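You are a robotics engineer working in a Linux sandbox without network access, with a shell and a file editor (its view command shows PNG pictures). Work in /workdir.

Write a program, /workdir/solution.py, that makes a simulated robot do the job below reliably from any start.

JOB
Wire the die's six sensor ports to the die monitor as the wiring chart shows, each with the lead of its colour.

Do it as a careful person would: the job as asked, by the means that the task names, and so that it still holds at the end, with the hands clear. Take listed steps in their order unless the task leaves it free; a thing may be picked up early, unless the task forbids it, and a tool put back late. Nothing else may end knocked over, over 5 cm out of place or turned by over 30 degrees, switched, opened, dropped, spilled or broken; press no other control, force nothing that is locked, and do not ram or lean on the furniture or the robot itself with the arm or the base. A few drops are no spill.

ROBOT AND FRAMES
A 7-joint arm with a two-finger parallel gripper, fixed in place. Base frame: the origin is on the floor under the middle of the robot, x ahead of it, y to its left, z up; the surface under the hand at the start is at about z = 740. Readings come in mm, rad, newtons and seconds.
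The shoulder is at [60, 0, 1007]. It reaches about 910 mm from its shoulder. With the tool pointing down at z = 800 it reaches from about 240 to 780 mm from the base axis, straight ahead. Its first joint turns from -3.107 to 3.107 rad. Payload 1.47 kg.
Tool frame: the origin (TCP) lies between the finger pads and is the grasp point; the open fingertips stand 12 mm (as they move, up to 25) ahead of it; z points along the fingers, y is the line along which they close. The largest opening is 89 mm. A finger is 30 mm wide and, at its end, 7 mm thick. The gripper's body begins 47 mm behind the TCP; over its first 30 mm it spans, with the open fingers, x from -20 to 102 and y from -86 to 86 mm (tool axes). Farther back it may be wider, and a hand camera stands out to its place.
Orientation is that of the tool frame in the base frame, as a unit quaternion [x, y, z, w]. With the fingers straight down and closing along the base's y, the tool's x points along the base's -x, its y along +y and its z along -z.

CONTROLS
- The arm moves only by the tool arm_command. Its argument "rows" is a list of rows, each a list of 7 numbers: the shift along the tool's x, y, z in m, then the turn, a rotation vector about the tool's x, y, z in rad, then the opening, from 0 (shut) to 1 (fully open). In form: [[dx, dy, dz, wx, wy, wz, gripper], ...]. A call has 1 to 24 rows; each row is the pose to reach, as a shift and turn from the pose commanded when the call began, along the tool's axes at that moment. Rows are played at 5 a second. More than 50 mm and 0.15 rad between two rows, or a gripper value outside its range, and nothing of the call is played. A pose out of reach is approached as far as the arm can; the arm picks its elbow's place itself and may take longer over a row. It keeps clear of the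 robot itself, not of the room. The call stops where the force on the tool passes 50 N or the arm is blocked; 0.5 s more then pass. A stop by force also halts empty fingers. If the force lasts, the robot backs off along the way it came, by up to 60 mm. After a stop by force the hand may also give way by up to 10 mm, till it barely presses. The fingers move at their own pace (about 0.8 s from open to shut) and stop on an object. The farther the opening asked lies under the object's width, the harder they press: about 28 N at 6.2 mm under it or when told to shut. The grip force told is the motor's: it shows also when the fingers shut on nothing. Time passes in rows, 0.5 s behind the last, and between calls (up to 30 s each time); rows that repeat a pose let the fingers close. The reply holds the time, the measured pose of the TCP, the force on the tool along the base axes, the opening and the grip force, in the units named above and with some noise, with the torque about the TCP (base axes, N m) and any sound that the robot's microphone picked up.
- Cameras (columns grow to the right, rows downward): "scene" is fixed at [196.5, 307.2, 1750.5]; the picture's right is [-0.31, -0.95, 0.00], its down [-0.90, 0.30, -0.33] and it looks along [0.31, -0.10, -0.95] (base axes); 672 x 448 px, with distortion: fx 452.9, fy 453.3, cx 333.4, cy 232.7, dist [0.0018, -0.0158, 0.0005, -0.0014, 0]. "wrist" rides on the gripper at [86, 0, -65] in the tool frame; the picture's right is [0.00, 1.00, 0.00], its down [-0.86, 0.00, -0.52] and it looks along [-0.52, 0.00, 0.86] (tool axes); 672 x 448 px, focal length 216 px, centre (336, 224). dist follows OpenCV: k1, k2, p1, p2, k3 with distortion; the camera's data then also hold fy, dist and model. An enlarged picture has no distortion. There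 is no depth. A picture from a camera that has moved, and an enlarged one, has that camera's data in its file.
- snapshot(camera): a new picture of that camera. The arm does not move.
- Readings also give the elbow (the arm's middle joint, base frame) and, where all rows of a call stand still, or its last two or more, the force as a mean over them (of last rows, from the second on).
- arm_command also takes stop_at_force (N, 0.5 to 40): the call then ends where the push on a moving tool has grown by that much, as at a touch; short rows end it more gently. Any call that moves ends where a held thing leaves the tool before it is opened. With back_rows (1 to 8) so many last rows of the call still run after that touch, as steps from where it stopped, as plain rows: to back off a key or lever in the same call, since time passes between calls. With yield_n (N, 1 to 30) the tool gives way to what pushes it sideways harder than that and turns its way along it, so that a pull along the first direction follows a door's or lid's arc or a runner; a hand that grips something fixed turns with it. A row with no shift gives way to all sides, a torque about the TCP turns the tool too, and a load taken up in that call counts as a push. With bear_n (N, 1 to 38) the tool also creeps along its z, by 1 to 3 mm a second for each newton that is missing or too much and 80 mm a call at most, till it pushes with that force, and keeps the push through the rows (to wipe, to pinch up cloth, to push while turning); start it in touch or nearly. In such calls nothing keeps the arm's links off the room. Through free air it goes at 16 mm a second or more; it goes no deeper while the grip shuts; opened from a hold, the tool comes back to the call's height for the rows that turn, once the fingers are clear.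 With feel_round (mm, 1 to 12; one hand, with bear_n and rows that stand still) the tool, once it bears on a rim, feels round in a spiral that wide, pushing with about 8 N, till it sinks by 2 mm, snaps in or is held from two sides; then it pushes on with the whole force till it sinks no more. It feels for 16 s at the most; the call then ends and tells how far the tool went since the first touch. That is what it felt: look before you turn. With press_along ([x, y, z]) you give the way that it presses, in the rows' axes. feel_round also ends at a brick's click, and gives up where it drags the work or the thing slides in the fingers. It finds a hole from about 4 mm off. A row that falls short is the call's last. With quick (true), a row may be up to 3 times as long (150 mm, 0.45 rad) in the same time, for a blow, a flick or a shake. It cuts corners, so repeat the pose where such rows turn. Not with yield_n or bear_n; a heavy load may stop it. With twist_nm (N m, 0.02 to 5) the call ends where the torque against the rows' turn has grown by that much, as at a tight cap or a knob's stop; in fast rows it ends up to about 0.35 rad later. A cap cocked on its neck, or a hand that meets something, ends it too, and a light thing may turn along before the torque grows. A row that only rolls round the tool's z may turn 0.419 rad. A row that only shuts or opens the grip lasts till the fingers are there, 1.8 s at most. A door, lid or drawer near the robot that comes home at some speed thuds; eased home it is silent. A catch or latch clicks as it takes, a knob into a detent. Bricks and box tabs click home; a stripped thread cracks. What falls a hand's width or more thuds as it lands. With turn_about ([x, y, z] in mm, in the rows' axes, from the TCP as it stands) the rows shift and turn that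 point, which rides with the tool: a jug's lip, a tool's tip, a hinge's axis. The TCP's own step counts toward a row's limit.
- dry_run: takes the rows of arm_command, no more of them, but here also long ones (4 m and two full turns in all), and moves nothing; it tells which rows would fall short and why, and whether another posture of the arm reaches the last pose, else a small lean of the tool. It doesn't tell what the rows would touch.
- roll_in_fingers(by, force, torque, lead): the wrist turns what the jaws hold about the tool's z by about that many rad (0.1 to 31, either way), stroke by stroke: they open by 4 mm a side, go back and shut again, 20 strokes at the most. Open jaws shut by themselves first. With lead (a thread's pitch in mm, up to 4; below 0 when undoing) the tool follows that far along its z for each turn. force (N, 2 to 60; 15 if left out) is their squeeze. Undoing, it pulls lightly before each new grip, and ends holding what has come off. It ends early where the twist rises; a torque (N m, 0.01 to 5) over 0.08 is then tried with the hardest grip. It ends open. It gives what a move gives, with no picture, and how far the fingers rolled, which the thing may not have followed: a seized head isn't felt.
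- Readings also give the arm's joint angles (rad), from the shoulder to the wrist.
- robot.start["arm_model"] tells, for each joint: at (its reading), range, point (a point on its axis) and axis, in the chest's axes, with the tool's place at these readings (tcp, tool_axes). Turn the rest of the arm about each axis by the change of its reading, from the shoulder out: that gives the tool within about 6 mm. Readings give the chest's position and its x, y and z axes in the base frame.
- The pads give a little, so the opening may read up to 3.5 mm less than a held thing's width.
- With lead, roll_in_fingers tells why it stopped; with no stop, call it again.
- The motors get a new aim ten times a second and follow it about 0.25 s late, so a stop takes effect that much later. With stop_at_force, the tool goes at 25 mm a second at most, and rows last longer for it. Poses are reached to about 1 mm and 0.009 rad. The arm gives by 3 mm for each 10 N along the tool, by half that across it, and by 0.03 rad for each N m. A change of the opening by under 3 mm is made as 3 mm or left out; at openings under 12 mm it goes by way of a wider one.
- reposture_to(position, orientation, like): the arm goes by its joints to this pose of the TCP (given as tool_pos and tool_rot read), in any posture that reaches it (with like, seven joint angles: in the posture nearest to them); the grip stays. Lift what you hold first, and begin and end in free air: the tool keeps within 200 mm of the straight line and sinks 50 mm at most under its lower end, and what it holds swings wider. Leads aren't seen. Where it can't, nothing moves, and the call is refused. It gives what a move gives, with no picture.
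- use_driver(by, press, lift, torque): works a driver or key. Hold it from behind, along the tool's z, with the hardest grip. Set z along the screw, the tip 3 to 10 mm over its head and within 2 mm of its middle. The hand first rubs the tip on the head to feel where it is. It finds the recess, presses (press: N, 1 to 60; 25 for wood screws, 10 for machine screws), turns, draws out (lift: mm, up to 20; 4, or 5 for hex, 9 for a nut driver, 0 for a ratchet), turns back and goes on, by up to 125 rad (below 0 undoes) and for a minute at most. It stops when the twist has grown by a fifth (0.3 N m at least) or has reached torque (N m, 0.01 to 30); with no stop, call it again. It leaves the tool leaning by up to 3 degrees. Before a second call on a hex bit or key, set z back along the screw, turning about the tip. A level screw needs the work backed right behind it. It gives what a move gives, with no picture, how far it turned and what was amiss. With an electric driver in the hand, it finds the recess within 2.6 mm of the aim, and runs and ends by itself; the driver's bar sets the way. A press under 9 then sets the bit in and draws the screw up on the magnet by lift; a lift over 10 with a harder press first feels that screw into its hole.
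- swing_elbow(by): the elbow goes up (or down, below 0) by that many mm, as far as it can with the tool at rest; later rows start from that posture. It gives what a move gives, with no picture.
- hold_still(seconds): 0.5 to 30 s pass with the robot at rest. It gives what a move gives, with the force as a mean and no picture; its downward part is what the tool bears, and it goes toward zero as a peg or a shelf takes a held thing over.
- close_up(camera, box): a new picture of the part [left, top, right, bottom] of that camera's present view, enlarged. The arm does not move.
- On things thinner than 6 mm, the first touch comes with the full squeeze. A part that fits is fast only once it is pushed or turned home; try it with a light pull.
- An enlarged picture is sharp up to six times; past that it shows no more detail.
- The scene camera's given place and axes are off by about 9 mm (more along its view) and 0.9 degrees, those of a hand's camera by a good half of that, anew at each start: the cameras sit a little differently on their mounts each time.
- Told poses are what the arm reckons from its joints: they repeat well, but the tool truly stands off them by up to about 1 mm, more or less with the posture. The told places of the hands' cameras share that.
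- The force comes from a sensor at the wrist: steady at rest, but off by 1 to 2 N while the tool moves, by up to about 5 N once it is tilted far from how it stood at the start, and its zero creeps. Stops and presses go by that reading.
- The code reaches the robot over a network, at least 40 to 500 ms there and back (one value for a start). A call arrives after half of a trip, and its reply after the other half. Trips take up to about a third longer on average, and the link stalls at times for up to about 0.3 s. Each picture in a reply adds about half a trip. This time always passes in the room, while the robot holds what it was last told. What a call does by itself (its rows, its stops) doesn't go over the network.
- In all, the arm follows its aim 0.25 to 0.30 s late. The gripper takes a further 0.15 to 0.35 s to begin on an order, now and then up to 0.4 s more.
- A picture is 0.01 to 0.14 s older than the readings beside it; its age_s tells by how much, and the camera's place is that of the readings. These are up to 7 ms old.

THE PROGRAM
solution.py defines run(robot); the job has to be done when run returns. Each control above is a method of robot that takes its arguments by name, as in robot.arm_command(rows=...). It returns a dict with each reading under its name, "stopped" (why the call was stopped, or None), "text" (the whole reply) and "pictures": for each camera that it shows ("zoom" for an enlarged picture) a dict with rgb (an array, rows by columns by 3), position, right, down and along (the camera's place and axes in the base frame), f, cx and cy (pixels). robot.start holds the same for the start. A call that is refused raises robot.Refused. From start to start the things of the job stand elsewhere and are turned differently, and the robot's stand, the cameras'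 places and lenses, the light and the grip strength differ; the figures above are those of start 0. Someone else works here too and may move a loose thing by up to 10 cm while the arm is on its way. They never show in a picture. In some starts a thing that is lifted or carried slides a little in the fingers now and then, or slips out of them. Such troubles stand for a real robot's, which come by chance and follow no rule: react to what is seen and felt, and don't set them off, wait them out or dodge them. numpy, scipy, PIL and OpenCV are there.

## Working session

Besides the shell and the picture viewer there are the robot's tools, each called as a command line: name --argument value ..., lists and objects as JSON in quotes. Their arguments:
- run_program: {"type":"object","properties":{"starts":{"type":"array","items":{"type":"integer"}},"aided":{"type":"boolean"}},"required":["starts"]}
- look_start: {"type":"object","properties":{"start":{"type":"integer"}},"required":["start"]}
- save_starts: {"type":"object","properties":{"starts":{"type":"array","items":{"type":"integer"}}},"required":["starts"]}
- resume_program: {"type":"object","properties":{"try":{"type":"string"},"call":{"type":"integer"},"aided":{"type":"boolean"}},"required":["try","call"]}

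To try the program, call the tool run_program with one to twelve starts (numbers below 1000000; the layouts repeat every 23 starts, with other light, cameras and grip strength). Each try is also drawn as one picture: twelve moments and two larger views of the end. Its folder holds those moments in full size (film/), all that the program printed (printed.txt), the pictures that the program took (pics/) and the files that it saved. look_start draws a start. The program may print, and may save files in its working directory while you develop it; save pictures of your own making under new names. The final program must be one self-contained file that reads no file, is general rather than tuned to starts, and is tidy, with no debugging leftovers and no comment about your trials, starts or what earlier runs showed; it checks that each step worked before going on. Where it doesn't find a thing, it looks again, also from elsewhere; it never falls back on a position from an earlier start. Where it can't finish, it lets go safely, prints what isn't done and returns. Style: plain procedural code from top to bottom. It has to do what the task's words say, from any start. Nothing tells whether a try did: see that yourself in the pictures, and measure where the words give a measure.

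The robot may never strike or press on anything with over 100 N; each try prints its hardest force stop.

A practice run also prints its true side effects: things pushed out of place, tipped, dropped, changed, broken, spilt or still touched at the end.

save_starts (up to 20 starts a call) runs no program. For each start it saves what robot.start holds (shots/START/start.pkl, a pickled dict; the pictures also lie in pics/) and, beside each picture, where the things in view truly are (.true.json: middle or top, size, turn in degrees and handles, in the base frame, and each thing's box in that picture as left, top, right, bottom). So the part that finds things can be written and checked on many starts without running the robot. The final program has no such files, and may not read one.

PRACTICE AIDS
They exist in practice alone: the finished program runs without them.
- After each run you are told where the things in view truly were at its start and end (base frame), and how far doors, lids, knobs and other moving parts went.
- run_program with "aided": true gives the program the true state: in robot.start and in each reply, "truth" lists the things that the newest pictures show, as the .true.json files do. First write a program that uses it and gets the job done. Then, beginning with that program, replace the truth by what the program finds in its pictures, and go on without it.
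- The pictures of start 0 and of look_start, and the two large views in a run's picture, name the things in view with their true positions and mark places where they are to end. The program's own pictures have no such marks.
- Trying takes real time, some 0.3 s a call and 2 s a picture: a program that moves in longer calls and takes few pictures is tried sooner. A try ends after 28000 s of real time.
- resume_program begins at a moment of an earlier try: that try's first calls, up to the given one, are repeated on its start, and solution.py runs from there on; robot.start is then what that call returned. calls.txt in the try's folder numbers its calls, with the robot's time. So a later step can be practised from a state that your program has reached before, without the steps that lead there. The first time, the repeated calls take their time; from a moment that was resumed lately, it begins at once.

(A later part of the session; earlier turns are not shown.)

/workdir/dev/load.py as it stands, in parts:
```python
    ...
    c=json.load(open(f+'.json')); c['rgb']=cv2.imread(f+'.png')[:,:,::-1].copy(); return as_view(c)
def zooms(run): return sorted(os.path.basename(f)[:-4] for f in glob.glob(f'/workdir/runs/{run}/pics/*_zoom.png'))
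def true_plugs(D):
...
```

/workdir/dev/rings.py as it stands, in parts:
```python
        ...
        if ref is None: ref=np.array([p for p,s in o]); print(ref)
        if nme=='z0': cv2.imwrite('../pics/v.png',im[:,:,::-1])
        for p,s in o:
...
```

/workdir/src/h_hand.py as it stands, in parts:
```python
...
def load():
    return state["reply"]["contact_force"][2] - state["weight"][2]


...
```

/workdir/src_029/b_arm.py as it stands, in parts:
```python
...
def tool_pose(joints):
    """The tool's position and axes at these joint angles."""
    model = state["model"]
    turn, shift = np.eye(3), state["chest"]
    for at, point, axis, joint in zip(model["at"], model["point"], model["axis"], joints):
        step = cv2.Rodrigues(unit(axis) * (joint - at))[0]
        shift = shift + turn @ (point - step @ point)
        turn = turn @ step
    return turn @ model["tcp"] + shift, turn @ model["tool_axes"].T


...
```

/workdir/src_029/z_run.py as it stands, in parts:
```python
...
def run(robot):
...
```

View /workdir/runs/029_start1008/film.png

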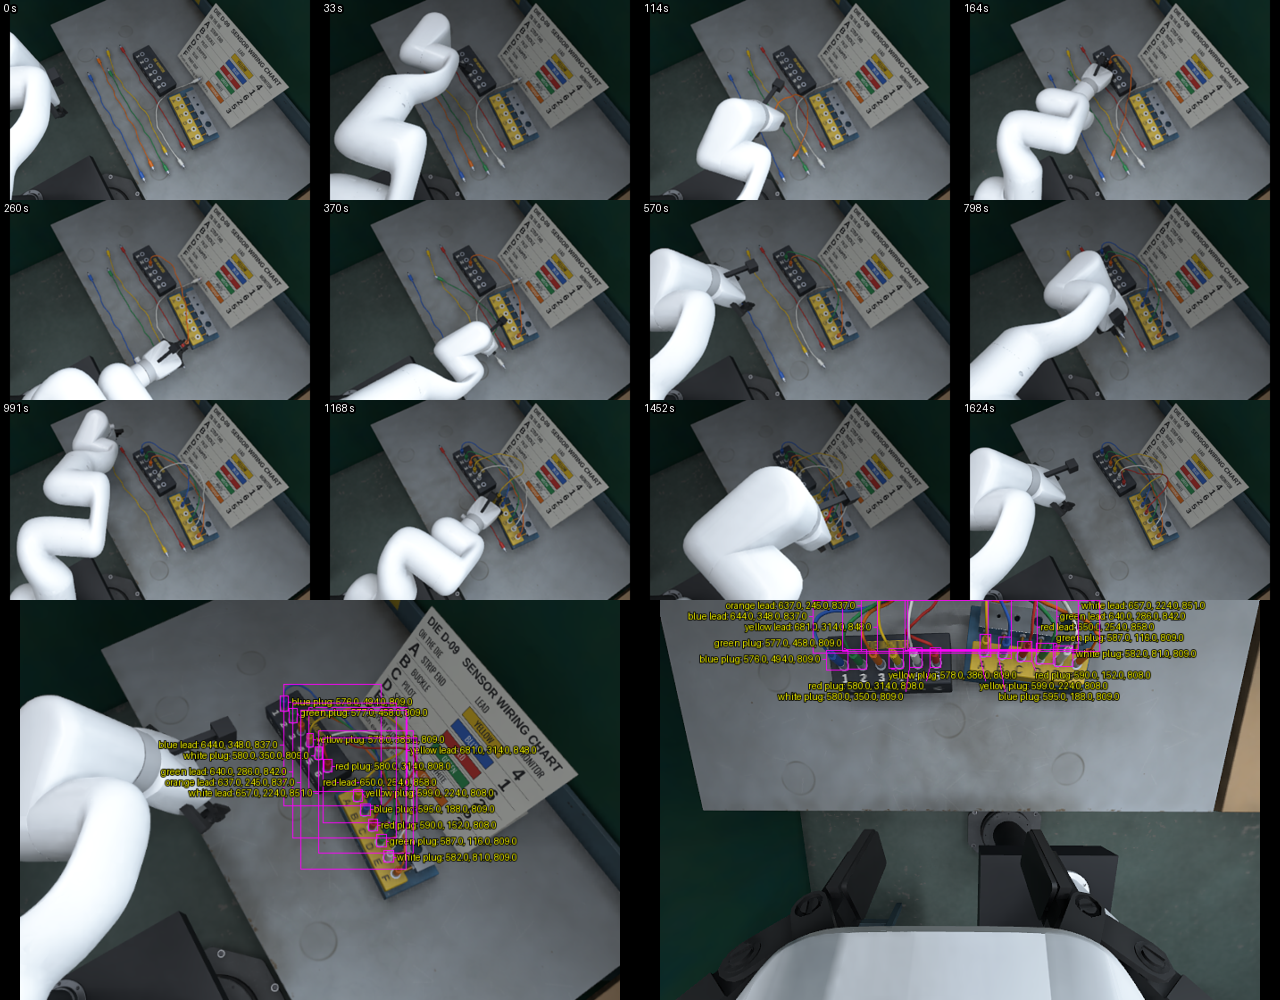

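```bash
cd /workdir && cat > dev/endv.py <<'E'
import sys,glob,json,cv2,numpy as np,os
def endview(run):
    fs=sorted(glob.glob(f'runs/{run}/pics/*_zoom.png'),key=lambda f:int(os.path.basename(f).split('_')[0]))[-2:]
    views=[]
    for f in fs:
        j=json.load(open(f[:-4]+'.json')); views.append((cv2.imread(f),j))
    j=views[0][1]; eye=np.array(j['position'])
    mid=np.array([eye[0]+200,eye[1],790.])
    x=mid[0]+np.arange(110,-70,-1.1)[:,None]; y=mid[1]+np.arange(290,-290,-1.1)[None,:]
    g=np.stack(np.broadcast_arrays(x,y,mid[2]),-1); top=np.zeros(g.shape,np.uint8)
    for im,j in views:
        ax=np.column_stack([j['right'],j['down'],j['along']]); l=(g-j['position'])@ax
        f=j.get('f',j.get('fx')); p=(np.array([j['cx'],j['cy']])+f*l[...,:2]/l[...,2:]-.5).astype(np.float32)
        ok=cv2.remap(np.full(im.shape[:2],255,np.uint8),p[...,0],p[...,1],1)==255
        top[ok]=cv2.remap(im,p[...,0],p[...,1],1)[ok]
    top=np.clip(top*(120/np.median(top)),0,255).astype(np.uint8); cv2.putText(top,run[9:],(3,14),0,0.5,(255,0,255),1)
    return top
ims=[endview(os.path.basename(r)) for r in sorted(glob.glob(f'runs/{sys.argv[1]}_start*'))]
while len(ims)%3: ims.append(ims[0]*0)
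cv2.imwrite('pics/v.png',np.vstack([np.hstack(ims[i:i+3]) for i in range(0,len(ims),3)]))
E
cat runs/029_start1000/pics/564_zoom.json | head -c 600; python3 dev/endv.py 029
```

```text
{"position": [402.8, 122.2, 1188.6], "right": [-0.0037, -1.0, 0.0021], "down": [-0.9873, 0.0041, 0.1594], "along": [-0.1594, -0.0016, -0.9873], "f": 364.5, "cx": 565.9, "cy": 377.3, "age_s": 0.123}
```

View /workdir/pics/v.png

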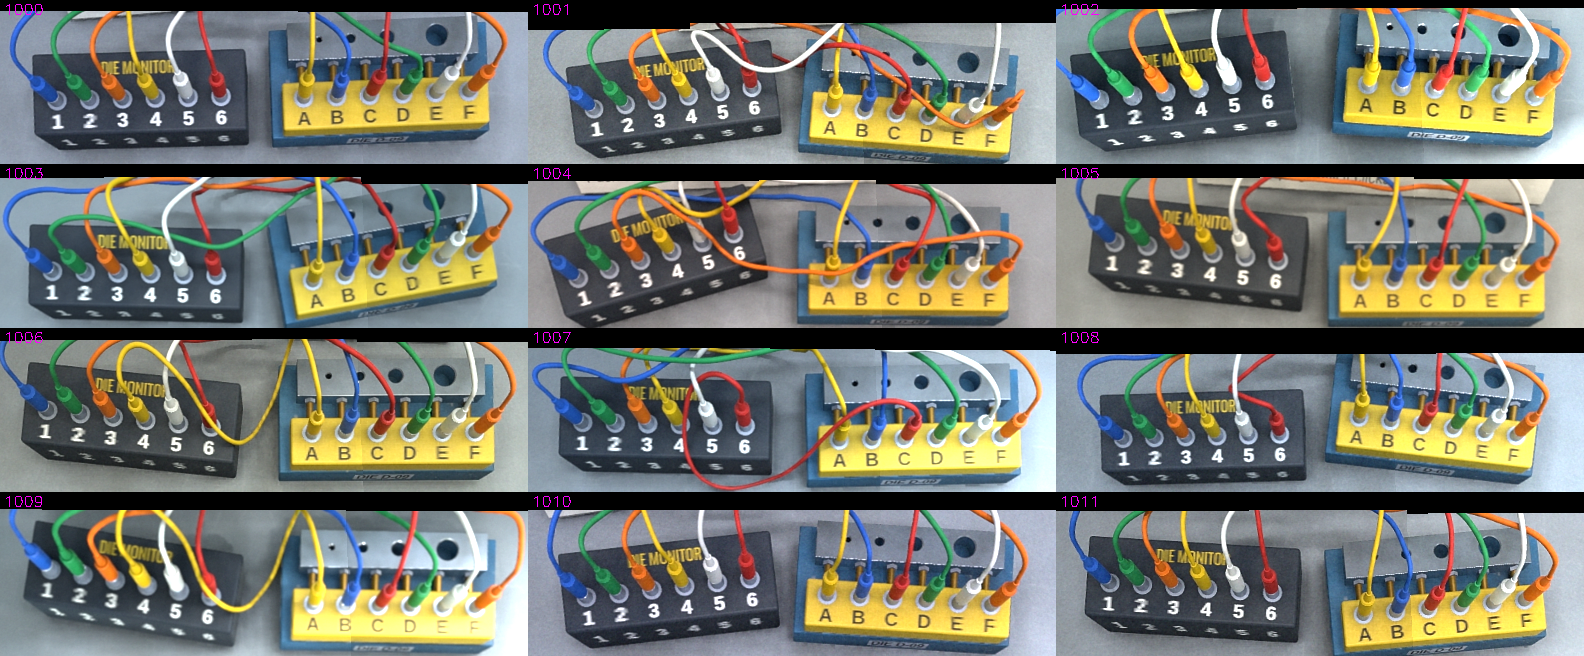

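run_program --starts '[1012,1013,1014,1015,1016,1017,1018,1019,1020,1021,1022]'

```text
start 1012: the program ran to its end; ended at 1292 s after 575 calls; force stops 0; side effects: none; picture: runs/030_start1012/film.png
truly, at the start (base frame, mm): yellow lead middle [527.0, 75.0, 743.0]; yellow plug middle [537.0, 347.0, 747.0], turned -2.0 degrees; yellow plug middle [517.0, -196.0, 747.0], turned 178.0 degrees; blue lead middle [430.0, 137.0, 743.0]; blue plug middle [430.0, 389.0, 747.0], turned -180.0 degrees; blue plug middle [430.0, -114.0, 747.0], turned 0.0 degrees; red lead middle [655.0, 239.0, 743.0]; red plug middle [700.0, 507.0, 747.0], turned -10.0 degrees; red plug middle [608.0, -28.0, 747.0], turned 170.0 degrees; green lead middle [492.0, 265.0, 743.0]; green plug middle [482.0, 517.0, 747.0], turned 2.0 degrees; green plug middle [502.0, 14.0, 747.0], turned -177.0 degrees; white lead middle [590.0, 144.0, 743.0]; white plug middle [591.0, 396.0, 747.0], turned -1.0 degrees; white plug middle [589.0, -108.0, 747.0], turned -180.0 degrees; orange lead middle [476.0, 115.0, 743.0]
truly, at the end (base frame, mm): yellow lead middle [780.0, 136.0, 866.0]; yellow plug middle [703.0, 244.0, 808.0], turned 29.0 degrees; yellow plug middle [681.0, 79.0, 808.0], turned 176.0 degrees; blue lead middle [767.0, 185.0, 858.0]; blue plug middle [722.0, 350.0, 808.0], turned -15.0 degrees; blue plug middle [679.0, 44.0, 808.0], turned -179.0 degrees; red lead middle [720.0, 39.0, 867.0]; red plug middle [691.0, 173.0, 808.0], turned 73.0 degrees; red plug middle [678.0, 8.0, 808.0], turned 164.0 degrees; green lead middle [751.0, 140.0, 850.0]; green plug middle [715.0, 314.0, 809.0], turned 12.0 degrees; green plug middle [677.0, -28.0,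 808.0], turned 171.0 degrees; white lead middle [761.0, 65.0, 852.0]; white plug middle [698.0, 208.0, 808.0], turned 30.0 degrees; white plug middle [675.0, -64.0, 808.0], turned 163.0 degrees; orange lead middle [751.0, 79.0, 844.0]
All six leads are plugged in as the chart shows.

start 1013: the program ran to its end; ended at 1740 s after 822 calls; force stops 0; side effects: none; picture: runs/030_start1013/film.png
truly, at the start (base frame, mm): yellow lead middle [405.0, 170.0, 743.0]; yellow plug middle [386.0, 441.0, 747.0], turned 4.0 degrees; yellow plug middle [424.0, -101.0, 747.0], turned -176.0 degrees; blue lead middle [268.0, 225.0, 743.0]; blue plug middle [271.0, 477.0, 747.0], turned 180.0 degrees; blue plug middle [266.0, -27.0, 747.0], turned -1.0 degrees; red lead middle [509.0, 187.0, 742.0]; red plug middle [474.0, 457.0, 747.0], turned -172.0 degrees; red plug middle [547.0, -82.0, 748.0], turned 33.0 degrees; green lead middle [336.0, 327.0, 744.0]; green plug middle [319.0, 577.0, 747.0], turned -176.0 degrees; green plug middle [315.0, 81.0, 747.0], turned -18.0 degrees; white lead middle [428.0, 320.0, 743.0]; white plug middle [415.0, 571.0, 747.0], turned 3.0 degrees; white plug middle [441.0, 68.0, 747.0], turned -177.0 degrees; orange lead middle [348.0, 216.0, 744.0]
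truly, at the end (base frame, mm): yellow lead middle [642.0, 288.0, 827.0]; yellow plug middle [552.0, 367.0, 809.0], turned 29.0 degrees; yellow plug middle [558.0, 182.0, 808.0], turned -126.0 degrees; blue lead middle [613.0, 310.0, 840.0]; blue plug middle [549.0, 474.0, 809.0], turned 18.0 degrees; blue plug middle [563.0, 146.0, 809.0], turned -172.0 degrees; red lead middle [647.0, 188.0, 840.0]; red plug middle [555.0, 295.0, 809.0], turned 85.0 degrees; red plug middle [569.0, 110.0, 809.0], turned 93.0 degrees; green lead middle [557.0, 264.0, 846.0]; green plug middle [548.0, 438.0, 809.0], turned -27.0 degrees; green plug middle [572.0, 75.0, 809.0], turned -2.0 degrees; white lead middle [632.0, 198.0, 839.0]; white plug middle [553.0, 331.0, 809.0], turned 39.0 degrees; white plug middle [579.0, 39.0, 809.0], turned -141.0 degrees; orange lead middle [542.0, 202.0, 867.0]
All six leads are plugged in as the chart shows.

start 1014: the program ran to its end; ended at 1374 s after 587 calls; force stops 0; side effects: none; picture: runs/030_start1014/film.png
truly, at the start (base frame, mm): yellow lead middle [429.0, 72.0, 744.0]; yellow plug middle [450.0, 341.0, 748.0], turned -178.0 degrees; yellow plug middle [428.0, -199.0, 747.0], turned -1.0 degrees; blue lead middle [327.0, 185.0, 743.0]; blue plug middle [315.0, 436.0, 747.0], turned -177.0 degrees; blue plug middle [339.0, -66.0, 747.0], turned 2.0 degrees; red lead middle [514.0, 108.0, 743.0]; red plug middle [516.0, 379.0, 747.0], turned -1.0 degrees; red plug middle [509.0, -164.0, 747.0], turned 179.0 degrees; green lead middle [396.0, 129.0, 743.0]; green plug middle [394.0, 381.0, 747.0], turned 0.0 degrees; green plug middle [398.0, -123.0, 747.0], turned -179.0 degrees; white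 lead middle [450.0, 163.0, 743.0]; white plug middle [425.0, 412.0, 747.0], turned -3.0 degrees; white plug middle [463.0, -87.0, 747.0], turned -176.0 degrees; orange lead middle [359.0, 107.0, 743.0]
truly, at the end (base frame, mm): yellow lead middle [673.0, 172.0, 861.0]; yellow plug middle [586.0, 246.0, 808.0], turned 13.0 degrees; yellow plug middle [573.0, 80.0, 808.0], turned -178.0 degrees; blue lead middle [645.0, 195.0, 844.0]; blue plug middle [589.0, 353.0, 808.0], turned 21.0 degrees; blue plug middle [575.0, 44.0, 808.0], turned -172.0 degrees; red lead middle [637.0, 101.0, 869.0]; red plug middle [583.0, 174.0, 808.0], turned 85.0 degrees; red plug middle [577.0, 8.0, 808.0], turned -123.0 degrees; green lead middle [639.0, 137.0, 851.0]; green plug middle [588.0, 317.0, 808.0], turned -9.0 degrees; green plug middle [579.0, -28.0, 808.0], turned 174.0 degrees; white lead middle [655.0, 70.0, 860.0]; white plug middle [585.0, 210.0, 808.0], turned 33.0 degrees; white plug middle [581.0, -64.0, 808.0], turned 161.0 degrees; orange lead middle [642.0, 86.0, 850.0]
All six leads are plugged in as the chart shows.

start 1015: the program ran to its end; ended at 1559 s after 823 calls; force stops 0; side effects: none; picture: runs/030_start1015/film.png
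truly, at the start (base frame, mm): yellow lead middle [483.0, 170.0, 743.0]; yellow plug middle [481.0, 441.0, 747.0], turned 0.0 degrees; yellow plug middle [485.0, -102.0, 747.0], turned -180.0 degrees; blue lead middle [369.0, 173.0, 743.0]; blue plug middle [375.0, 424.0, 747.0], turned 179.0 degrees; blue plug middle [364.0, -79.0, 747.0], turned -2.0 degrees; red lead middle [521.0, 270.0, 744.0]; red plug middle [496.0, 538.0, 747.0], turned 0.0 degrees; red plug middle [559.0, 3.0, 747.0], turned -174.0 degrees; green lead middle [451.0, 161.0, 743.0]; green plug middle [450.0, 412.0, 747.0], turned 0.0 degrees; green plug middle [453.0, -91.0, 747.0], turned -179.0 degrees; white lead middle [532.0, 203.0, 743.0]; white plug middle [537.0, 453.0, 747.0], turned -169.0 degrees; white plug middle [523.0, -48.0, 747.0], turned -2.0 degrees; orange lead middle [412.0, 180.0, 743.0]
truly, at the end (base frame, mm): yellow lead middle [691.0, 192.0, 860.0]; yellow plug middle [658.0, 297.0, 809.0], turned 8.0 degrees; yellow plug middle [656.0, 132.0, 808.0], turned -111.0 degrees; blue lead middle [675.0, 258.0, 826.0]; blue plug middle [684.0, 403.0, 809.0], turned 6.0 degrees; blue plug middle [658.0, 96.0, 809.0], turned -24.0 degrees; red lead middle [741.0, 131.0, 843.0]; red plug middle [643.0, 227.0, 809.0], turned 27.0 degrees; red plug middle [659.0, 60.0, 809.0], turned -165.0 degrees; green lead middle [722.0, 199.0, 841.0]; green plug middle [676.0, 367.0, 809.0], turned 5.0 degrees; green plug middle [661.0, 25.0, 809.0], turned -143.0 degrees; white lead middle [680.0, 139.0, 860.0]; white plug middle [650.0, 262.0, 809.0], turned 93.0 degrees; white plug middle [662.0, -12.0, 808.0], turned -57.0 degrees; orange lead middle [715.0, 155.0, 839.0]
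All six leads are plugged in as the chart shows.

start 1016: the program ran to its end; ended at 1541 s after 685 calls; force stops 0; side effects: none; picture: runs/030_start1016/film.png
truly, at the start (base frame, mm): yellow lead middle [383.0, 219.0, 743.0]; yellow plug middle [382.0, 489.0, 747.0], turned -179.0 degrees; yellow plug middle [386.0, -52.0, 747.0], turned 180.0 degrees; blue lead middle [264.0, 237.0, 743.0]; blue plug middle [253.0, 488.0, 747.0], turned -177.0 degrees; blue plug middle [276.0, -15.0, 747.0], turned 2.0 degrees; red lead middle [505.0, 290.0, 743.0]; red plug middle [546.0, 559.0, 747.0], turned -8.0 degrees; red plug middle [466.0, 21.0, 747.0], turned 171.0 degrees; green lead middle [407.0, 345.0, 745.0]; green plug middle [469.0, 587.0, 747.0], turned -2.0 degrees; green plug middle [357.0, 102.0, 747.0], turned -176.0 degrees; white lead middle [420.0, 340.0, 743.0]; white plug middle [426.0, 589.0, 747.0], turned -10.0 degrees; white plug middle [413.0, 90.0, 747.0], turned 178.0 degrees; orange lead middle [341.0, 126.0, 743.0]
truly, at the end (base frame, mm): yellow lead middle [605.0, 255.0, 854.0]; yellow plug middle [569.0, 350.0, 808.0], turned 19.0 degrees; yellow plug middle [554.0, 182.0, 808.0], turned -81.0 degrees; blue lead middle [624.0, 305.0, 837.0]; blue plug middle [577.0, 458.0, 808.0], turned 20.0 degrees; blue plug middle [554.0, 147.0, 808.0], turned -153.0 degrees; red lead middle [587.0, 156.0, 861.0]; red plug middle [563.0, 278.0, 808.0], turned 79.0 degrees; red plug middle [554.0, 111.0, 808.0], turned 158.0 degrees; green lead middle [618.0, 252.0, 843.0]; green plug middle [574.0, 422.0, 809.0], turned 19.0 degrees; green plug middle [554.0, 75.0, 808.0], turned -162.0 degrees; white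 lead middle [626.0, 183.0, 852.0]; white plug middle [566.0, 314.0, 809.0], turned 20.0 degrees; white plug middle [553.0, 39.0, 809.0], turned -119.0 degrees; orange lead middle [604.0, 207.0, 828.0]
All six leads are plugged in as the chart shows.

start 1017: the program ran to its end; ended at 1112 s after 506 calls; force stops 0; side effects: none; picture: runs/030_start1017/film.png
truly, at the start (base frame, mm): yellow lead middle [387.0, 222.0, 743.0]; yellow plug middle [337.0, 489.0, 747.0], turned 9.0 degrees; yellow plug middle [440.0, -43.0, 747.0], turned -170.0 degrees; blue lead middle [358.0, 48.0, 744.0]; blue plug middle [300.0, 293.0, 748.0], turned 15.0 degrees; blue plug middle [395.0, -201.0, 747.0], turned -171.0 degrees; red lead middle [524.0, 113.0, 743.0]; red plug middle [515.0, 384.0, 747.0], turned 2.0 degrees; red plug middle [531.0, -159.0, 747.0], turned -178.0 degrees; green lead middle [427.0, 126.0, 744.0]; green plug middle [401.0, 365.0, 747.0], turned -147.0 degrees; green plug middle [417.0, -123.0, 747.0], turned 4.0 degrees; white lead middle [493.0, 217.0, 743.0]; white plug middle [499.0, 468.0, 747.0], turned -2.0 degrees; white plug middle [488.0, -35.0, 747.0], turned 179.0 degrees; orange lead middle [332.0, 134.0, 743.0]
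truly, at the end (base frame, mm): yellow lead middle [686.0, 174.0, 858.0]; yellow plug middle [591.0, 252.0, 809.0], turned 17.0 degrees; yellow plug middle [595.0, 74.0, 808.0], turned -175.0 degrees; blue lead middle [652.0, 199.0, 854.0]; blue plug middle [585.0, 361.0, 808.0], turned 46.0 degrees; blue plug middle [598.0, 38.0, 808.0], turned 151.0 degrees; red lead middle [680.0, 118.0, 866.0]; red plug middle [595.0, 181.0, 808.0], turned 44.0 degrees; red plug middle [600.0, 2.0, 808.0], turned -176.0 degrees; green lead middle [647.0, 140.0, 852.0]; green plug middle [587.0, 324.0, 808.0], turned -24.0 degrees; green plug middle [605.0, -34.0, 808.0], turned -172.0 degrees; white lead middle [667.0, 80.0, 857.0]; white plug middle [593.0, 217.0, 808.0], turned 27.0 degrees; white plug middle [607.0, -70.0, 808.0], turned -153.0 degrees; orange lead middle [612.0, 85.0, 836.0]
All six leads are plugged in as the chart shows.

start 1018: the program ran to its end; ended at 1600 s after 727 calls; force stops 1, the hardest at 50 N; side effects: none; picture: runs/030_start1018/film.png
truly, at the start (base frame, mm): yellow lead middle [511.0, 373.0, 743.0]; yellow plug middle [489.0, 644.0, 747.0], turned 5.0 degrees; yellow plug middle [534.0, 102.0, 747.0], turned -175.0 degrees; blue lead middle [312.0, 247.0, 743.0]; blue plug middle [316.0, 499.0, 747.0], turned 179.0 degrees; blue plug middle [309.0, -5.0, 747.0], turned -1.0 degrees; red lead middle [580.0, 229.0, 742.0]; red plug middle [550.0, 499.0, 747.0], turned -171.0 degrees; red plug middle [612.0, -41.0, 747.0], turned 8.0 degrees; green lead middle [358.0, 330.0, 743.0]; green plug middle [318.0, 577.0, 747.0], turned -170.0 degrees; green plug middle [403.0, 84.0, 747.0], turned 3.0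 degrees; white lead middle [456.0, 267.0, 743.0]; white plug middle [453.0, 518.0, 747.0], turned 0.0 degrees; white plug middle [458.0, 15.0, 747.0], turned -179.0 degrees; orange lead middle [384.0, 359.0, 743.0]
truly, at the end (base frame, mm): yellow lead middle [717.0, 320.0, 859.0]; yellow plug middle [620.0, 416.0, 809.0], turned 24.0 degrees; yellow plug middle [636.0, 236.0, 809.0], turned -149.0 degrees; blue lead middle [679.0, 378.0, 849.0]; blue plug middle [614.0, 525.0, 809.0], turned 36.0 degrees; blue plug middle [640.0, 201.0, 809.0], turned -153.0 degrees; red lead middle [718.0, 244.0, 867.0]; red plug middle [623.0, 345.0, 809.0], turned 86.0 degrees; red plug middle [641.0, 164.0, 809.0], turned 163.0 degrees; green lead middle [677.0, 318.0, 853.0]; green plug middle [616.0, 488.0, 809.0], turned 33.0 degrees; green plug middle [645.0, 129.0, 809.0], turned -176.0 degrees; white lead middle [707.0, 246.0, 853.0]; white plug middle [623.0, 381.0, 809.0], turned 43.0 degrees; white plug middle [647.0, 93.0, 809.0], turned -172.0 degrees; orange lead middle [689.0, 257.0, 848.0]
All six leads are plugged in as the chart shows.

start 1019: the program ran to its end; ended at 1805 s after 772 calls; force stops 0; side effects: none; picture: runs/030_start1019/film.png
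truly, at the start (base frame, mm): yellow lead middle [378.0, 126.0, 743.0]; yellow plug middle [385.0, 397.0, 747.0], turned -1.0 degrees; yellow plug middle [372.0, -146.0, 747.0], turned 179.0 degrees; blue lead middle [370.0, 284.0, 744.0]; blue plug middle [356.0, 535.0, 747.0], turned 2.0 degrees; blue plug middle [424.0, 40.0, 747.0], turned -156.0 degrees; red lead middle [475.0, 313.0, 744.0]; red plug middle [515.0, 582.0, 747.0], turned -12.0 degrees; red plug middle [462.0, 44.0, 747.0], turned -168.0 degrees; green lead middle [346.0, 176.0, 743.0]; green plug middle [310.0, 425.0, 747.0], turned -167.0 degrees; green plug middle [362.0, -75.0, 747.0], turned 2.0 degrees; white lead middle [466.0, 256.0, 743.0]; white plug middle [431.0, 503.0, 747.0], turned -173.0 degrees; white plug middle [502.0, 9.0, 747.0], turned 0.0 degrees; orange lead middle [304.0, 229.0, 743.0]
truly, at the end (base frame, mm): yellow lead middle [647.0, 241.0, 841.0]; yellow plug middle [536.0, 298.0, 808.0], turned 24.0 degrees; yellow plug middle [580.0, 131.0, 809.0], turned -110.0 degrees; blue lead middle [601.0, 271.0, 841.0]; blue plug middle [533.0, 406.0, 808.0], turned 40.0 degrees; blue plug middle [578.0, 95.0, 808.0], turned -154.0 degrees; red lead middle [578.0, 208.0, 851.0]; red plug middle [537.0, 226.0, 808.0], turned 14.0 degrees; red plug middle [575.0, 59.0, 808.0], turned -95.0 degrees; green lead middle [597.0, 217.0, 843.0]; green plug middle [534.0, 370.0, 809.0], turned 16.0 degrees; green plug middle [573.0, 23.0, 808.0], turned -164.0 degrees; white lead middle [623.0, 141.0, 866.0]; white plug middle [537.0, 262.0, 808.0], turned 35.0 degrees; white plug middle [571.0, -13.0, 808.0], turned -148.0 degrees; orange lead middle [579.0, 136.0, 834.0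]
All six leads are plugged in as the chart shows.

start 1020: the program ran to its end; ended at 1334 s after 702 calls; force stops 0; side effects: none; picture: runs/030_start1020/film.png
truly, at the start (base frame, mm): yellow lead middle [486.0, 180.0, 743.0]; yellow plug middle [486.0, 452.0, 747.0], turned 0.0 degrees; yellow plug middle [486.0, -92.0, 747.0], turned -180.0 degrees; blue lead middle [366.0, 168.0, 743.0]; blue plug middle [367.0, 420.0, 747.0], turned 180.0 degrees; blue plug middle [364.0, -84.0, 747.0], turned -1.0 degrees; red lead middle [570.0, 152.0, 743.0]; red plug middle [578.0, 424.0, 747.0], turned -2.0 degrees; red plug middle [559.0, -120.0, 747.0], turned 178.0 degrees; green lead middle [450.0, 168.0, 743.0]; green plug middle [449.0, 420.0, 747.0], turned 0.0 degrees; green plug middle [450.0, -83.0, 747.0], turned -179.0 degrees; white lead middle [550.0, 301.0, 743.0]; white plug middle [562.0, 552.0, 747.0], turned -3.0 degrees; white plug middle [538.0, 49.0, 747.0], turned 178.0 degrees; orange lead middle [420.0, 221.0, 743.0]
truly, at the end (base frame, mm): yellow lead middle [760.0, 224.0, 854.0]; yellow plug middle [661.0, 301.0, 808.0], turned 23.0 degrees; yellow plug middle [674.0, 130.0, 808.0], turned -134.0 degrees; blue lead middle [712.0, 263.0, 843.0]; blue plug middle [645.0, 407.0, 808.0], turned 31.0 degrees; blue plug middle [665.0, 95.0, 808.0], turned -159.0 degrees; red lead middle [756.0, 152.0, 857.0]; red plug middle [672.0, 229.0, 808.0], turned 18.0 degrees; red plug middle [656.0, 60.0, 808.0], turned 176.0 degrees; green lead middle [706.0, 195.0, 849.0]; green plug middle [651.0, 372.0, 808.0], turned -2.0 degrees; green plug middle [648.0, 25.0, 808.0], turned -179.0 degrees; white lead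 middle [723.0, 126.0, 850.0]; white plug middle [667.0, 265.0, 808.0], turned 21.0 degrees; white plug middle [640.0, -10.0, 808.0], turned -125.0 degrees; orange lead middle [698.0, 151.0, 845.0]
All six leads are plugged in as the chart shows.

start 1021: the program ran to its end; ended at 1307 s after 597 calls; force stops 0; side effects: none; picture: runs/030_start1021/film.png
truly, at the start (base frame, mm): yellow lead middle [637.0, 33.0, 743.0]; yellow plug middle [622.0, 304.0, 747.0], turned 3.0 degrees; yellow plug middle [651.0, -239.0, 747.0], turned -177.0 degrees; blue lead middle [408.0, 188.0, 743.0]; blue plug middle [416.0, 439.0, 747.0], turned 178.0 degrees; blue plug middle [400.0, -64.0, 747.0], turned -2.0 degrees; red lead middle [596.0, 208.0, 745.0]; red plug middle [551.0, 469.0, 747.0], turned -5.0 degrees; red plug middle [617.0, -55.0, 747.0], turned 172.0 degrees; green lead middle [468.0, 101.0, 744.0]; green plug middle [494.0, 340.0, 747.0], turned 17.0 degrees; green plug middle [421.0, -139.0, 747.0], turned -171.0 degrees; white lead middle [584.0, 126.0, 743.0]; white plug middle [591.0, 377.0, 747.0], turned -173.0 degrees; white plug middle [585.0, -125.0, 747.0], turned 0.0 degrees; orange lead middle [460.0, 73.0, 743.0]
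truly, at the end (base frame, mm): yellow lead middle [734.0, 145.0, 858.0]; yellow plug middle [701.0, 249.0, 808.0], turned 98.0 degrees; yellow plug middle [686.0, 76.0, 808.0], turned -95.0 degrees; blue lead middle [755.0, 204.0, 845.0]; blue plug middle [701.0, 357.0, 808.0], turned 20.0 degrees; blue plug middle [690.0, 40.0, 808.0], turned -167.0 degrees; red lead middle [787.0, 82.0, 846.0]; red plug middle [700.0, 177.0, 808.0], turned -2.0 degrees; red plug middle [693.0, 4.0, 808.0], turned -124.0 degrees; green lead middle [747.0, 151.0, 848.0]; green plug middle [701.0, 321.0, 808.0], turned 58.0 degrees; green plug middle [696.0, -31.0, 808.0], turned 166.0 degrees; white lead middle [769.0, 74.0, 866.0]; white plug middle [700.0, 213.0, 808.0], turned 23.0 degrees; white plug middle [699.0, -67.0, 808.0], turned -176.0 degrees; orange lead middle [755.0, 92.0, 851.0]
All six leads are plugged in as the chart shows.

start 1022: the program ran to its end; ended at 1135 s after 522 calls; force stops 0; side effects: none; picture: runs/030_start1022/film.png
truly, at the start (base frame, mm): yellow lead middle [489.0, 328.0, 743.0]; yellow plug middle [508.0, 599.0, 747.0], turned -4.0 degrees; yellow plug middle [469.0, 57.0, 747.0], turned 176.0 degrees; blue lead middle [432.0, 339.0, 743.0]; blue plug middle [433.0, 591.0, 747.0], turned 180.0 degrees; blue plug middle [431.0, 87.0, 747.0], turned 0.0 degrees; red lead middle [562.0, 209.0, 743.0]; red plug middle [558.0, 481.0, 747.0], turned 1.0 degrees; red plug middle [564.0, -63.0, 747.0], turned -179.0 degrees; green lead middle [451.0, 208.0, 743.0]; green plug middle [458.0, 459.0, 747.0], turned -2.0 degrees; green plug middle [443.0, -44.0, 747.0], turned 179.0 degrees; white lead middle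 [506.0, 227.0, 743.0]; white plug middle [505.0, 478.0, 747.0], turned 0.0 degrees; white plug middle [508.0, -25.0, 747.0], turned -179.0 degrees; orange lead middle [394.0, 219.0, 743.0]
truly, at the end (base frame, mm): yellow lead middle [658.0, 244.0, 823.0]; yellow plug middle [655.0, 348.0, 808.0], turned 23.0 degrees; yellow plug middle [625.0, 169.0, 808.0], turned -154.0 degrees; blue lead middle [710.0, 291.0, 834.0]; blue plug middle [683.0, 453.0, 808.0], turned 23.0 degrees; blue plug middle [626.0, 133.0, 808.0], turned -131.0 degrees; red lead middle [687.0, 186.0, 868.0]; red plug middle [636.0, 279.0, 808.0], turned 2.0 degrees; red plug middle [626.0, 97.0, 808.0], turned -68.0 degrees; green lead middle [697.0, 239.0, 847.0]; green plug middle [674.0, 418.0, 808.0], turned -43.0 degrees; green plug middle [628.0, 61.0, 808.0], turned -51.0 degrees; white lead middle [703.0, 178.0, 853.0]; white plug middle [646.0, 313.0, 809.0], turned 21.0 degrees; white plug middle [628.0, 25.0, 808.0], turned -114.0 degrees; orange lead middle [694.0, 187.0, 848.0]
All six leads are plugged in as the chart shows.
```

```bash
cd /workdir && python3 dev/endv.py 030; head -30 runs/030_start1018/calls.txt | cut -c1-260; grep -il "thud\|slip\|left the" runs/029_*/calls.txt runs/030_*/calls.txt; grep -n -i "force" runs/030_start1018/calls.txt | grep -v stop_at_force | head -5 | cut -c1-300
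```

```text
1 3.5 s reposture_to
2 4.8 s hold_still
3 5.0 s close_up
4 5.5 s close_up
5 8.3 s reposture_to
6 9.5 s hold_still
7 9.8 s close_up
8 14.3 s reposture_to
9 15.6 s hold_still
10 15.9 s close_up
11 18.8 s reposture_to
12 20.2 s hold_still
13 20.5 s close_up
14 22.4 s reposture_to
15 24.9 s reposture_to
16 26.2 s hold_still
17 26.4 s close_up
18 28.3 s reposture_to
19 29.6 s hold_still
20 29.9 s close_up
21 32.3 s reposture_to
22 33.6 s hold_still
23 33.9 s close_up
24 36.8 s reposture_to
25 38.0 s hold_still
26 38.3 s close_up
27 40.0 s arm_command
28 41.8 s reposture_to
29 43.1 s hold_still
30 43.4 s close_up
```

View /workdir/pics/v.png

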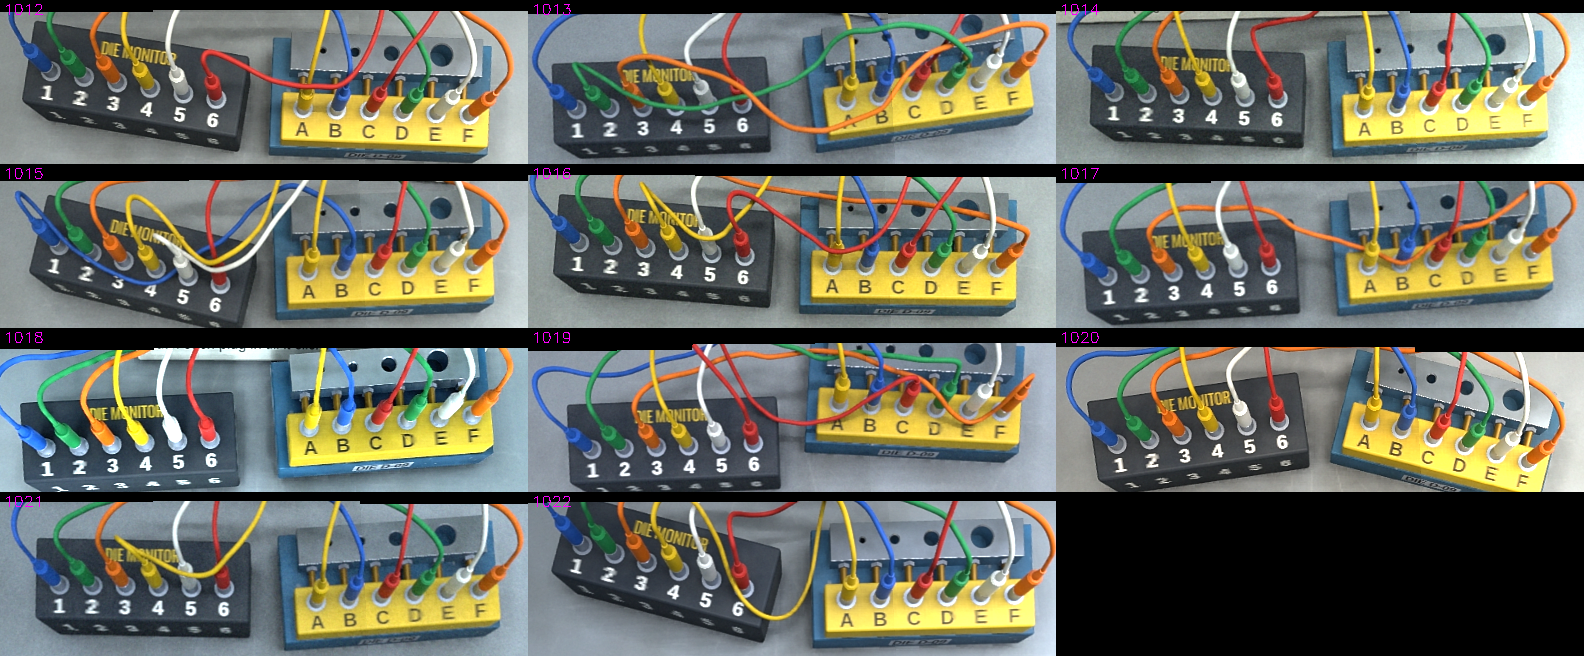

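View /workdir/runs/030_start1018/film.png

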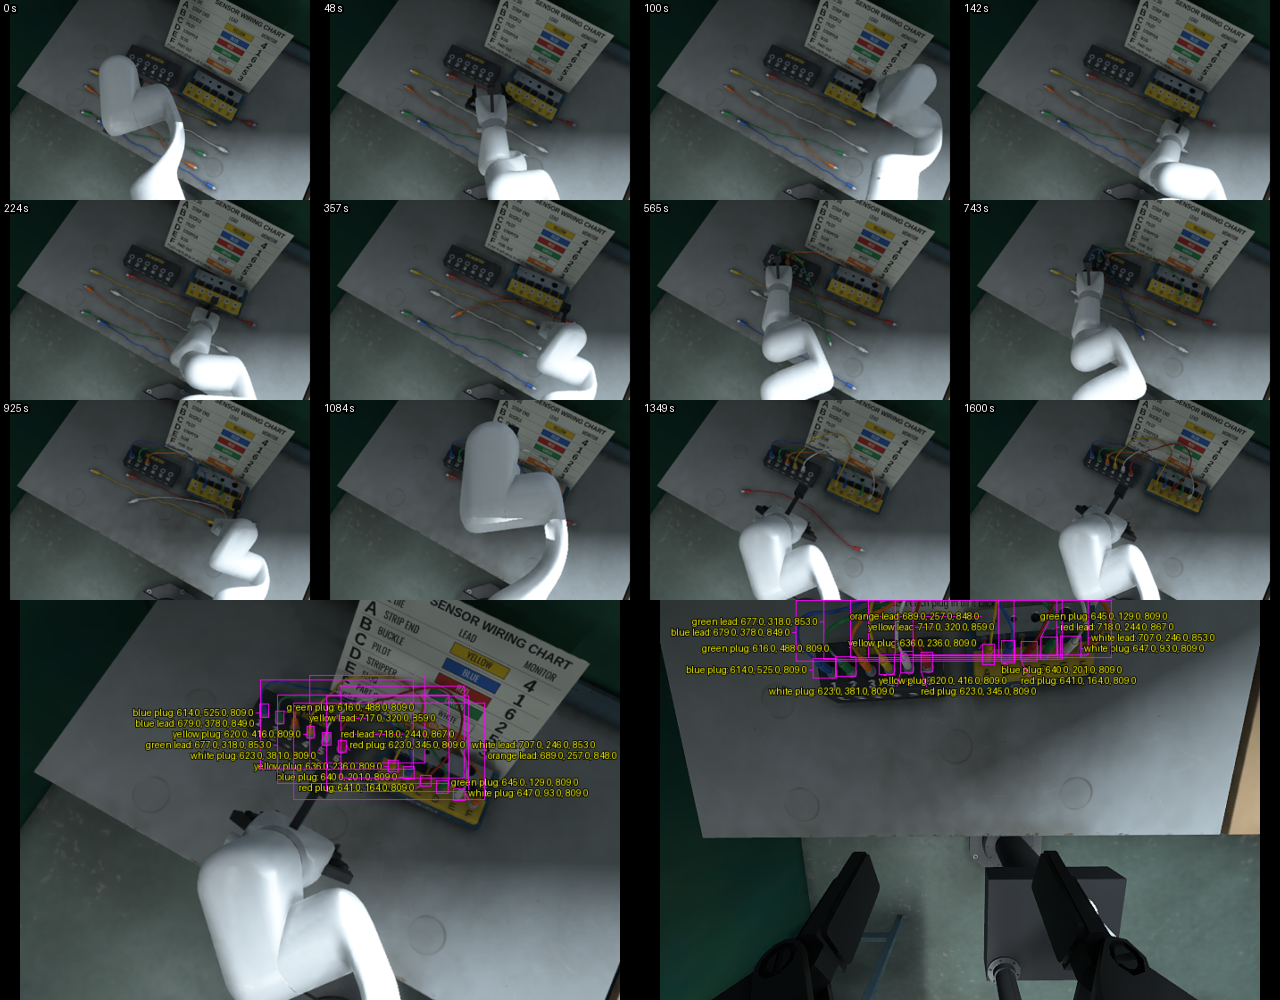

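```bash
cd /workdir && ls runs/030_start1018; awk '{print NF}' runs/030_start1018/calls.txt | sort | uniq -c; awk 'NF>4' runs/030_start1018/calls.txt | cut -c1-200 | head -20; sed -n 30,260p runs/030_start1018/calls.txt | awk '{printf "%s:%s%s ", $1, int($2), substr($4,1,1)}'; cmp solution.py sol_029.py && echo same
```

```text
calls.txt
film
film.png
pics
printed.txt
solution.py
    727 4
30:43c 31:43c 32:44c 33:48r 34:48c 35:49c 36:50r 37:50c 38:51c 39:52a 40:56r 41:57h 42:57c 43:58c 44:60a 45:63r 46:65a 47:67a 48:69h 49:70a 50:71a 51:73a 52:74a 53:75a 54:76a 55:77a 56:79a 57:80a 58:81a 59:83a 60:84a 61:87r 62:89r 63:90h 64:91c 65:91c 66:94r 67:95h 68:95c 69:100r 70:101h 71:101c 72:104r 73:106h 74:106c 75:108r 76:110r 77:112h 78:112c 79:114r 80:115h 81:115c 82:118r 83:119h 84:119c 85:122r 86:123h 87:124c 88:126a 89:128r 90:129h 91:130c 92:130c 93:133a 94:136r 95:138a 96:140a 97:141h 98:143a 99:144a 100:145a 101:146a 102:148a 103:149a 104:150a 105:151a 106:152a 107:154a 108:155a 109:156a 110:158a 111:159a 112:162r 113:163r 114:165h 115:165c 116:165c 117:168r 118:169h 119:170c 120:174r 121:175h 122:176c 123:179r 124:180h 125:181c 126:182r 127:185r 128:186h 129:187c 130:188r 131:190h 132:190c 133:192r 134:194h 135:194c 136:197r 137:198h 138:198c 139:201a 140:203r 141:204h 142:205c 143:205c 144:208a 145:211r 146:212a 147:214a 148:216h 149:217a 150:219a 151:220a 152:221a 153:222a 154:224a 155:225a 156:226a 157:227a 158:229a 159:230a 160:231a 161:233a 162:236r 163:238r 164:239h 165:239c 166:240c 167:243r 168:244h 169:244c 170:249r 171:250h 172:250c 173:253r 174:255h 175:255c 176:257r 177:259r 178:260h 179:261c 180:262r 181:264h 182:264c 183:266r 184:268h 185:268c 186:271r 187:272h 188:272c 189:275a 190:277r 191:279h 192:279c 193:279c 194:284r 195:285r 196:287a 197:289h 198:289c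 199:291a 200:294a 201:295a 202:297a 203:299a 204:312a 205:325a 206:333a 207:335a 208:346a 209:357a 210:358r 211:361r 212:362h 213:362c 214:363c 215:365a 216:367a 217:369h 218:370a 219:372a 220:373a 221:374a 222:376a 223:377a 224:379a 225:380a 226:382a 227:383a 228:385a 229:387a 230:391a 231:393a 232:397r 233:398h 234:398c 235:399c 236:402r 237:403r 238:405a 239:406h 240:407c 241:409a 242:412a 243:413a 244:415a 245:417a 246:424a 247:429a 248:432r 249:433h 250:433c 251:434c 252:436a 253:439a 254:440h 255:441a 256:443a 257:444a 258:446a 259:447a 260:448a same
```

```bash
cd /workdir && python3 - <<'E'
import glob,json,os,numpy as np
for r in sorted(glob.glob('runs/029_start*')+glob.glob('runs/030_start*')):
    calls=''.join(l.split()[3][0] for l in open(r+'/calls.txt'))
    fs=sorted(glob.glob(r+'/pics/*_zoom.json'),key=lambda f:int(os.path.basename(f).split('_')[0]))
    js=[json.load(open(f)) for f in fs]
    last=None; n=0; side=0
    for j in js:
        p=np.array(j['position']); a=np.array(j['along'])
        new=last is None or np.linalg.norm(p-last)>2
        if new and abs(a[0]+0.157)<0.03 and abs(a[1])<0.03 and p[2]>1110: n+=1
        if new and abs(a[1])>0.6 and a[1]>0 and p[2]>1000: side+=1
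        last=p
    print(r[-4:], 'pics',len(js),'bench surveys',n,'port surveys',side, 'calls',len(calls))
E
grep -n -i "open(\|pickle\|truth\|debug\|start [0-9]\|trial\|TODO" solution.py; grep -c "print(" solution.py; wc -l solution.py; cmp solution.py runs/030_start1022/solution.py && echo "tested file = final file"
```

```text
1000 pics 76 bench surveys 14 port surveys 1 calls 512
1001 pics 79 bench surveys 14 port surveys 1 calls 560
1002 pics 81 bench surveys 15 port surveys 1 calls 554
1003 pics 76 bench surveys 14 port surveys 1 calls 531
1004 pics 83 bench surveys 15 port surveys 1 calls 601
1005 pics 84 bench surveys 17 port surveys 1 calls 592
1006 pics 102 bench surveys 16 port surveys 3 calls 644
1007 pics 118 bench surveys 18 port surveys 4 calls 733
1008 pics 96 bench surveys 17 port surveys 1 calls 789
1009 pics 85 bench surveys 15 port surveys 1 calls 588
1010 pics 77 bench surveys 14 port surveys 1 calls 533
1011 pics 86 bench surveys 15 port surveys 2 calls 593
1012 pics 81 bench surveys 16 port surveys 1 calls 575
1013 pics 133 bench surveys 26 port surveys 3 calls 819
1014 pics 83 bench surveys 16 port surveys 1 calls 586
1015 pics 99 bench surveys 16 port surveys 1 calls 822
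1016 pics 104 bench surveys 19 port surveys 3 calls 683
1017 pics 75 bench surveys 14 port surveys 1 calls 506
1018 pics 117 bench surveys 19 port surveys 4 calls 727
1019 pics 112 bench surveys 26 port surveys 1 calls 768
1020 pics 93 bench surveys 17 port surveys 1 calls 701
1021 pics 82 bench surveys 16 port surveys 1 calls 597
1022 pics 75 bench surveys 14 port surveys 1 calls 522
1
1450 solution.py
tested file = final file
```

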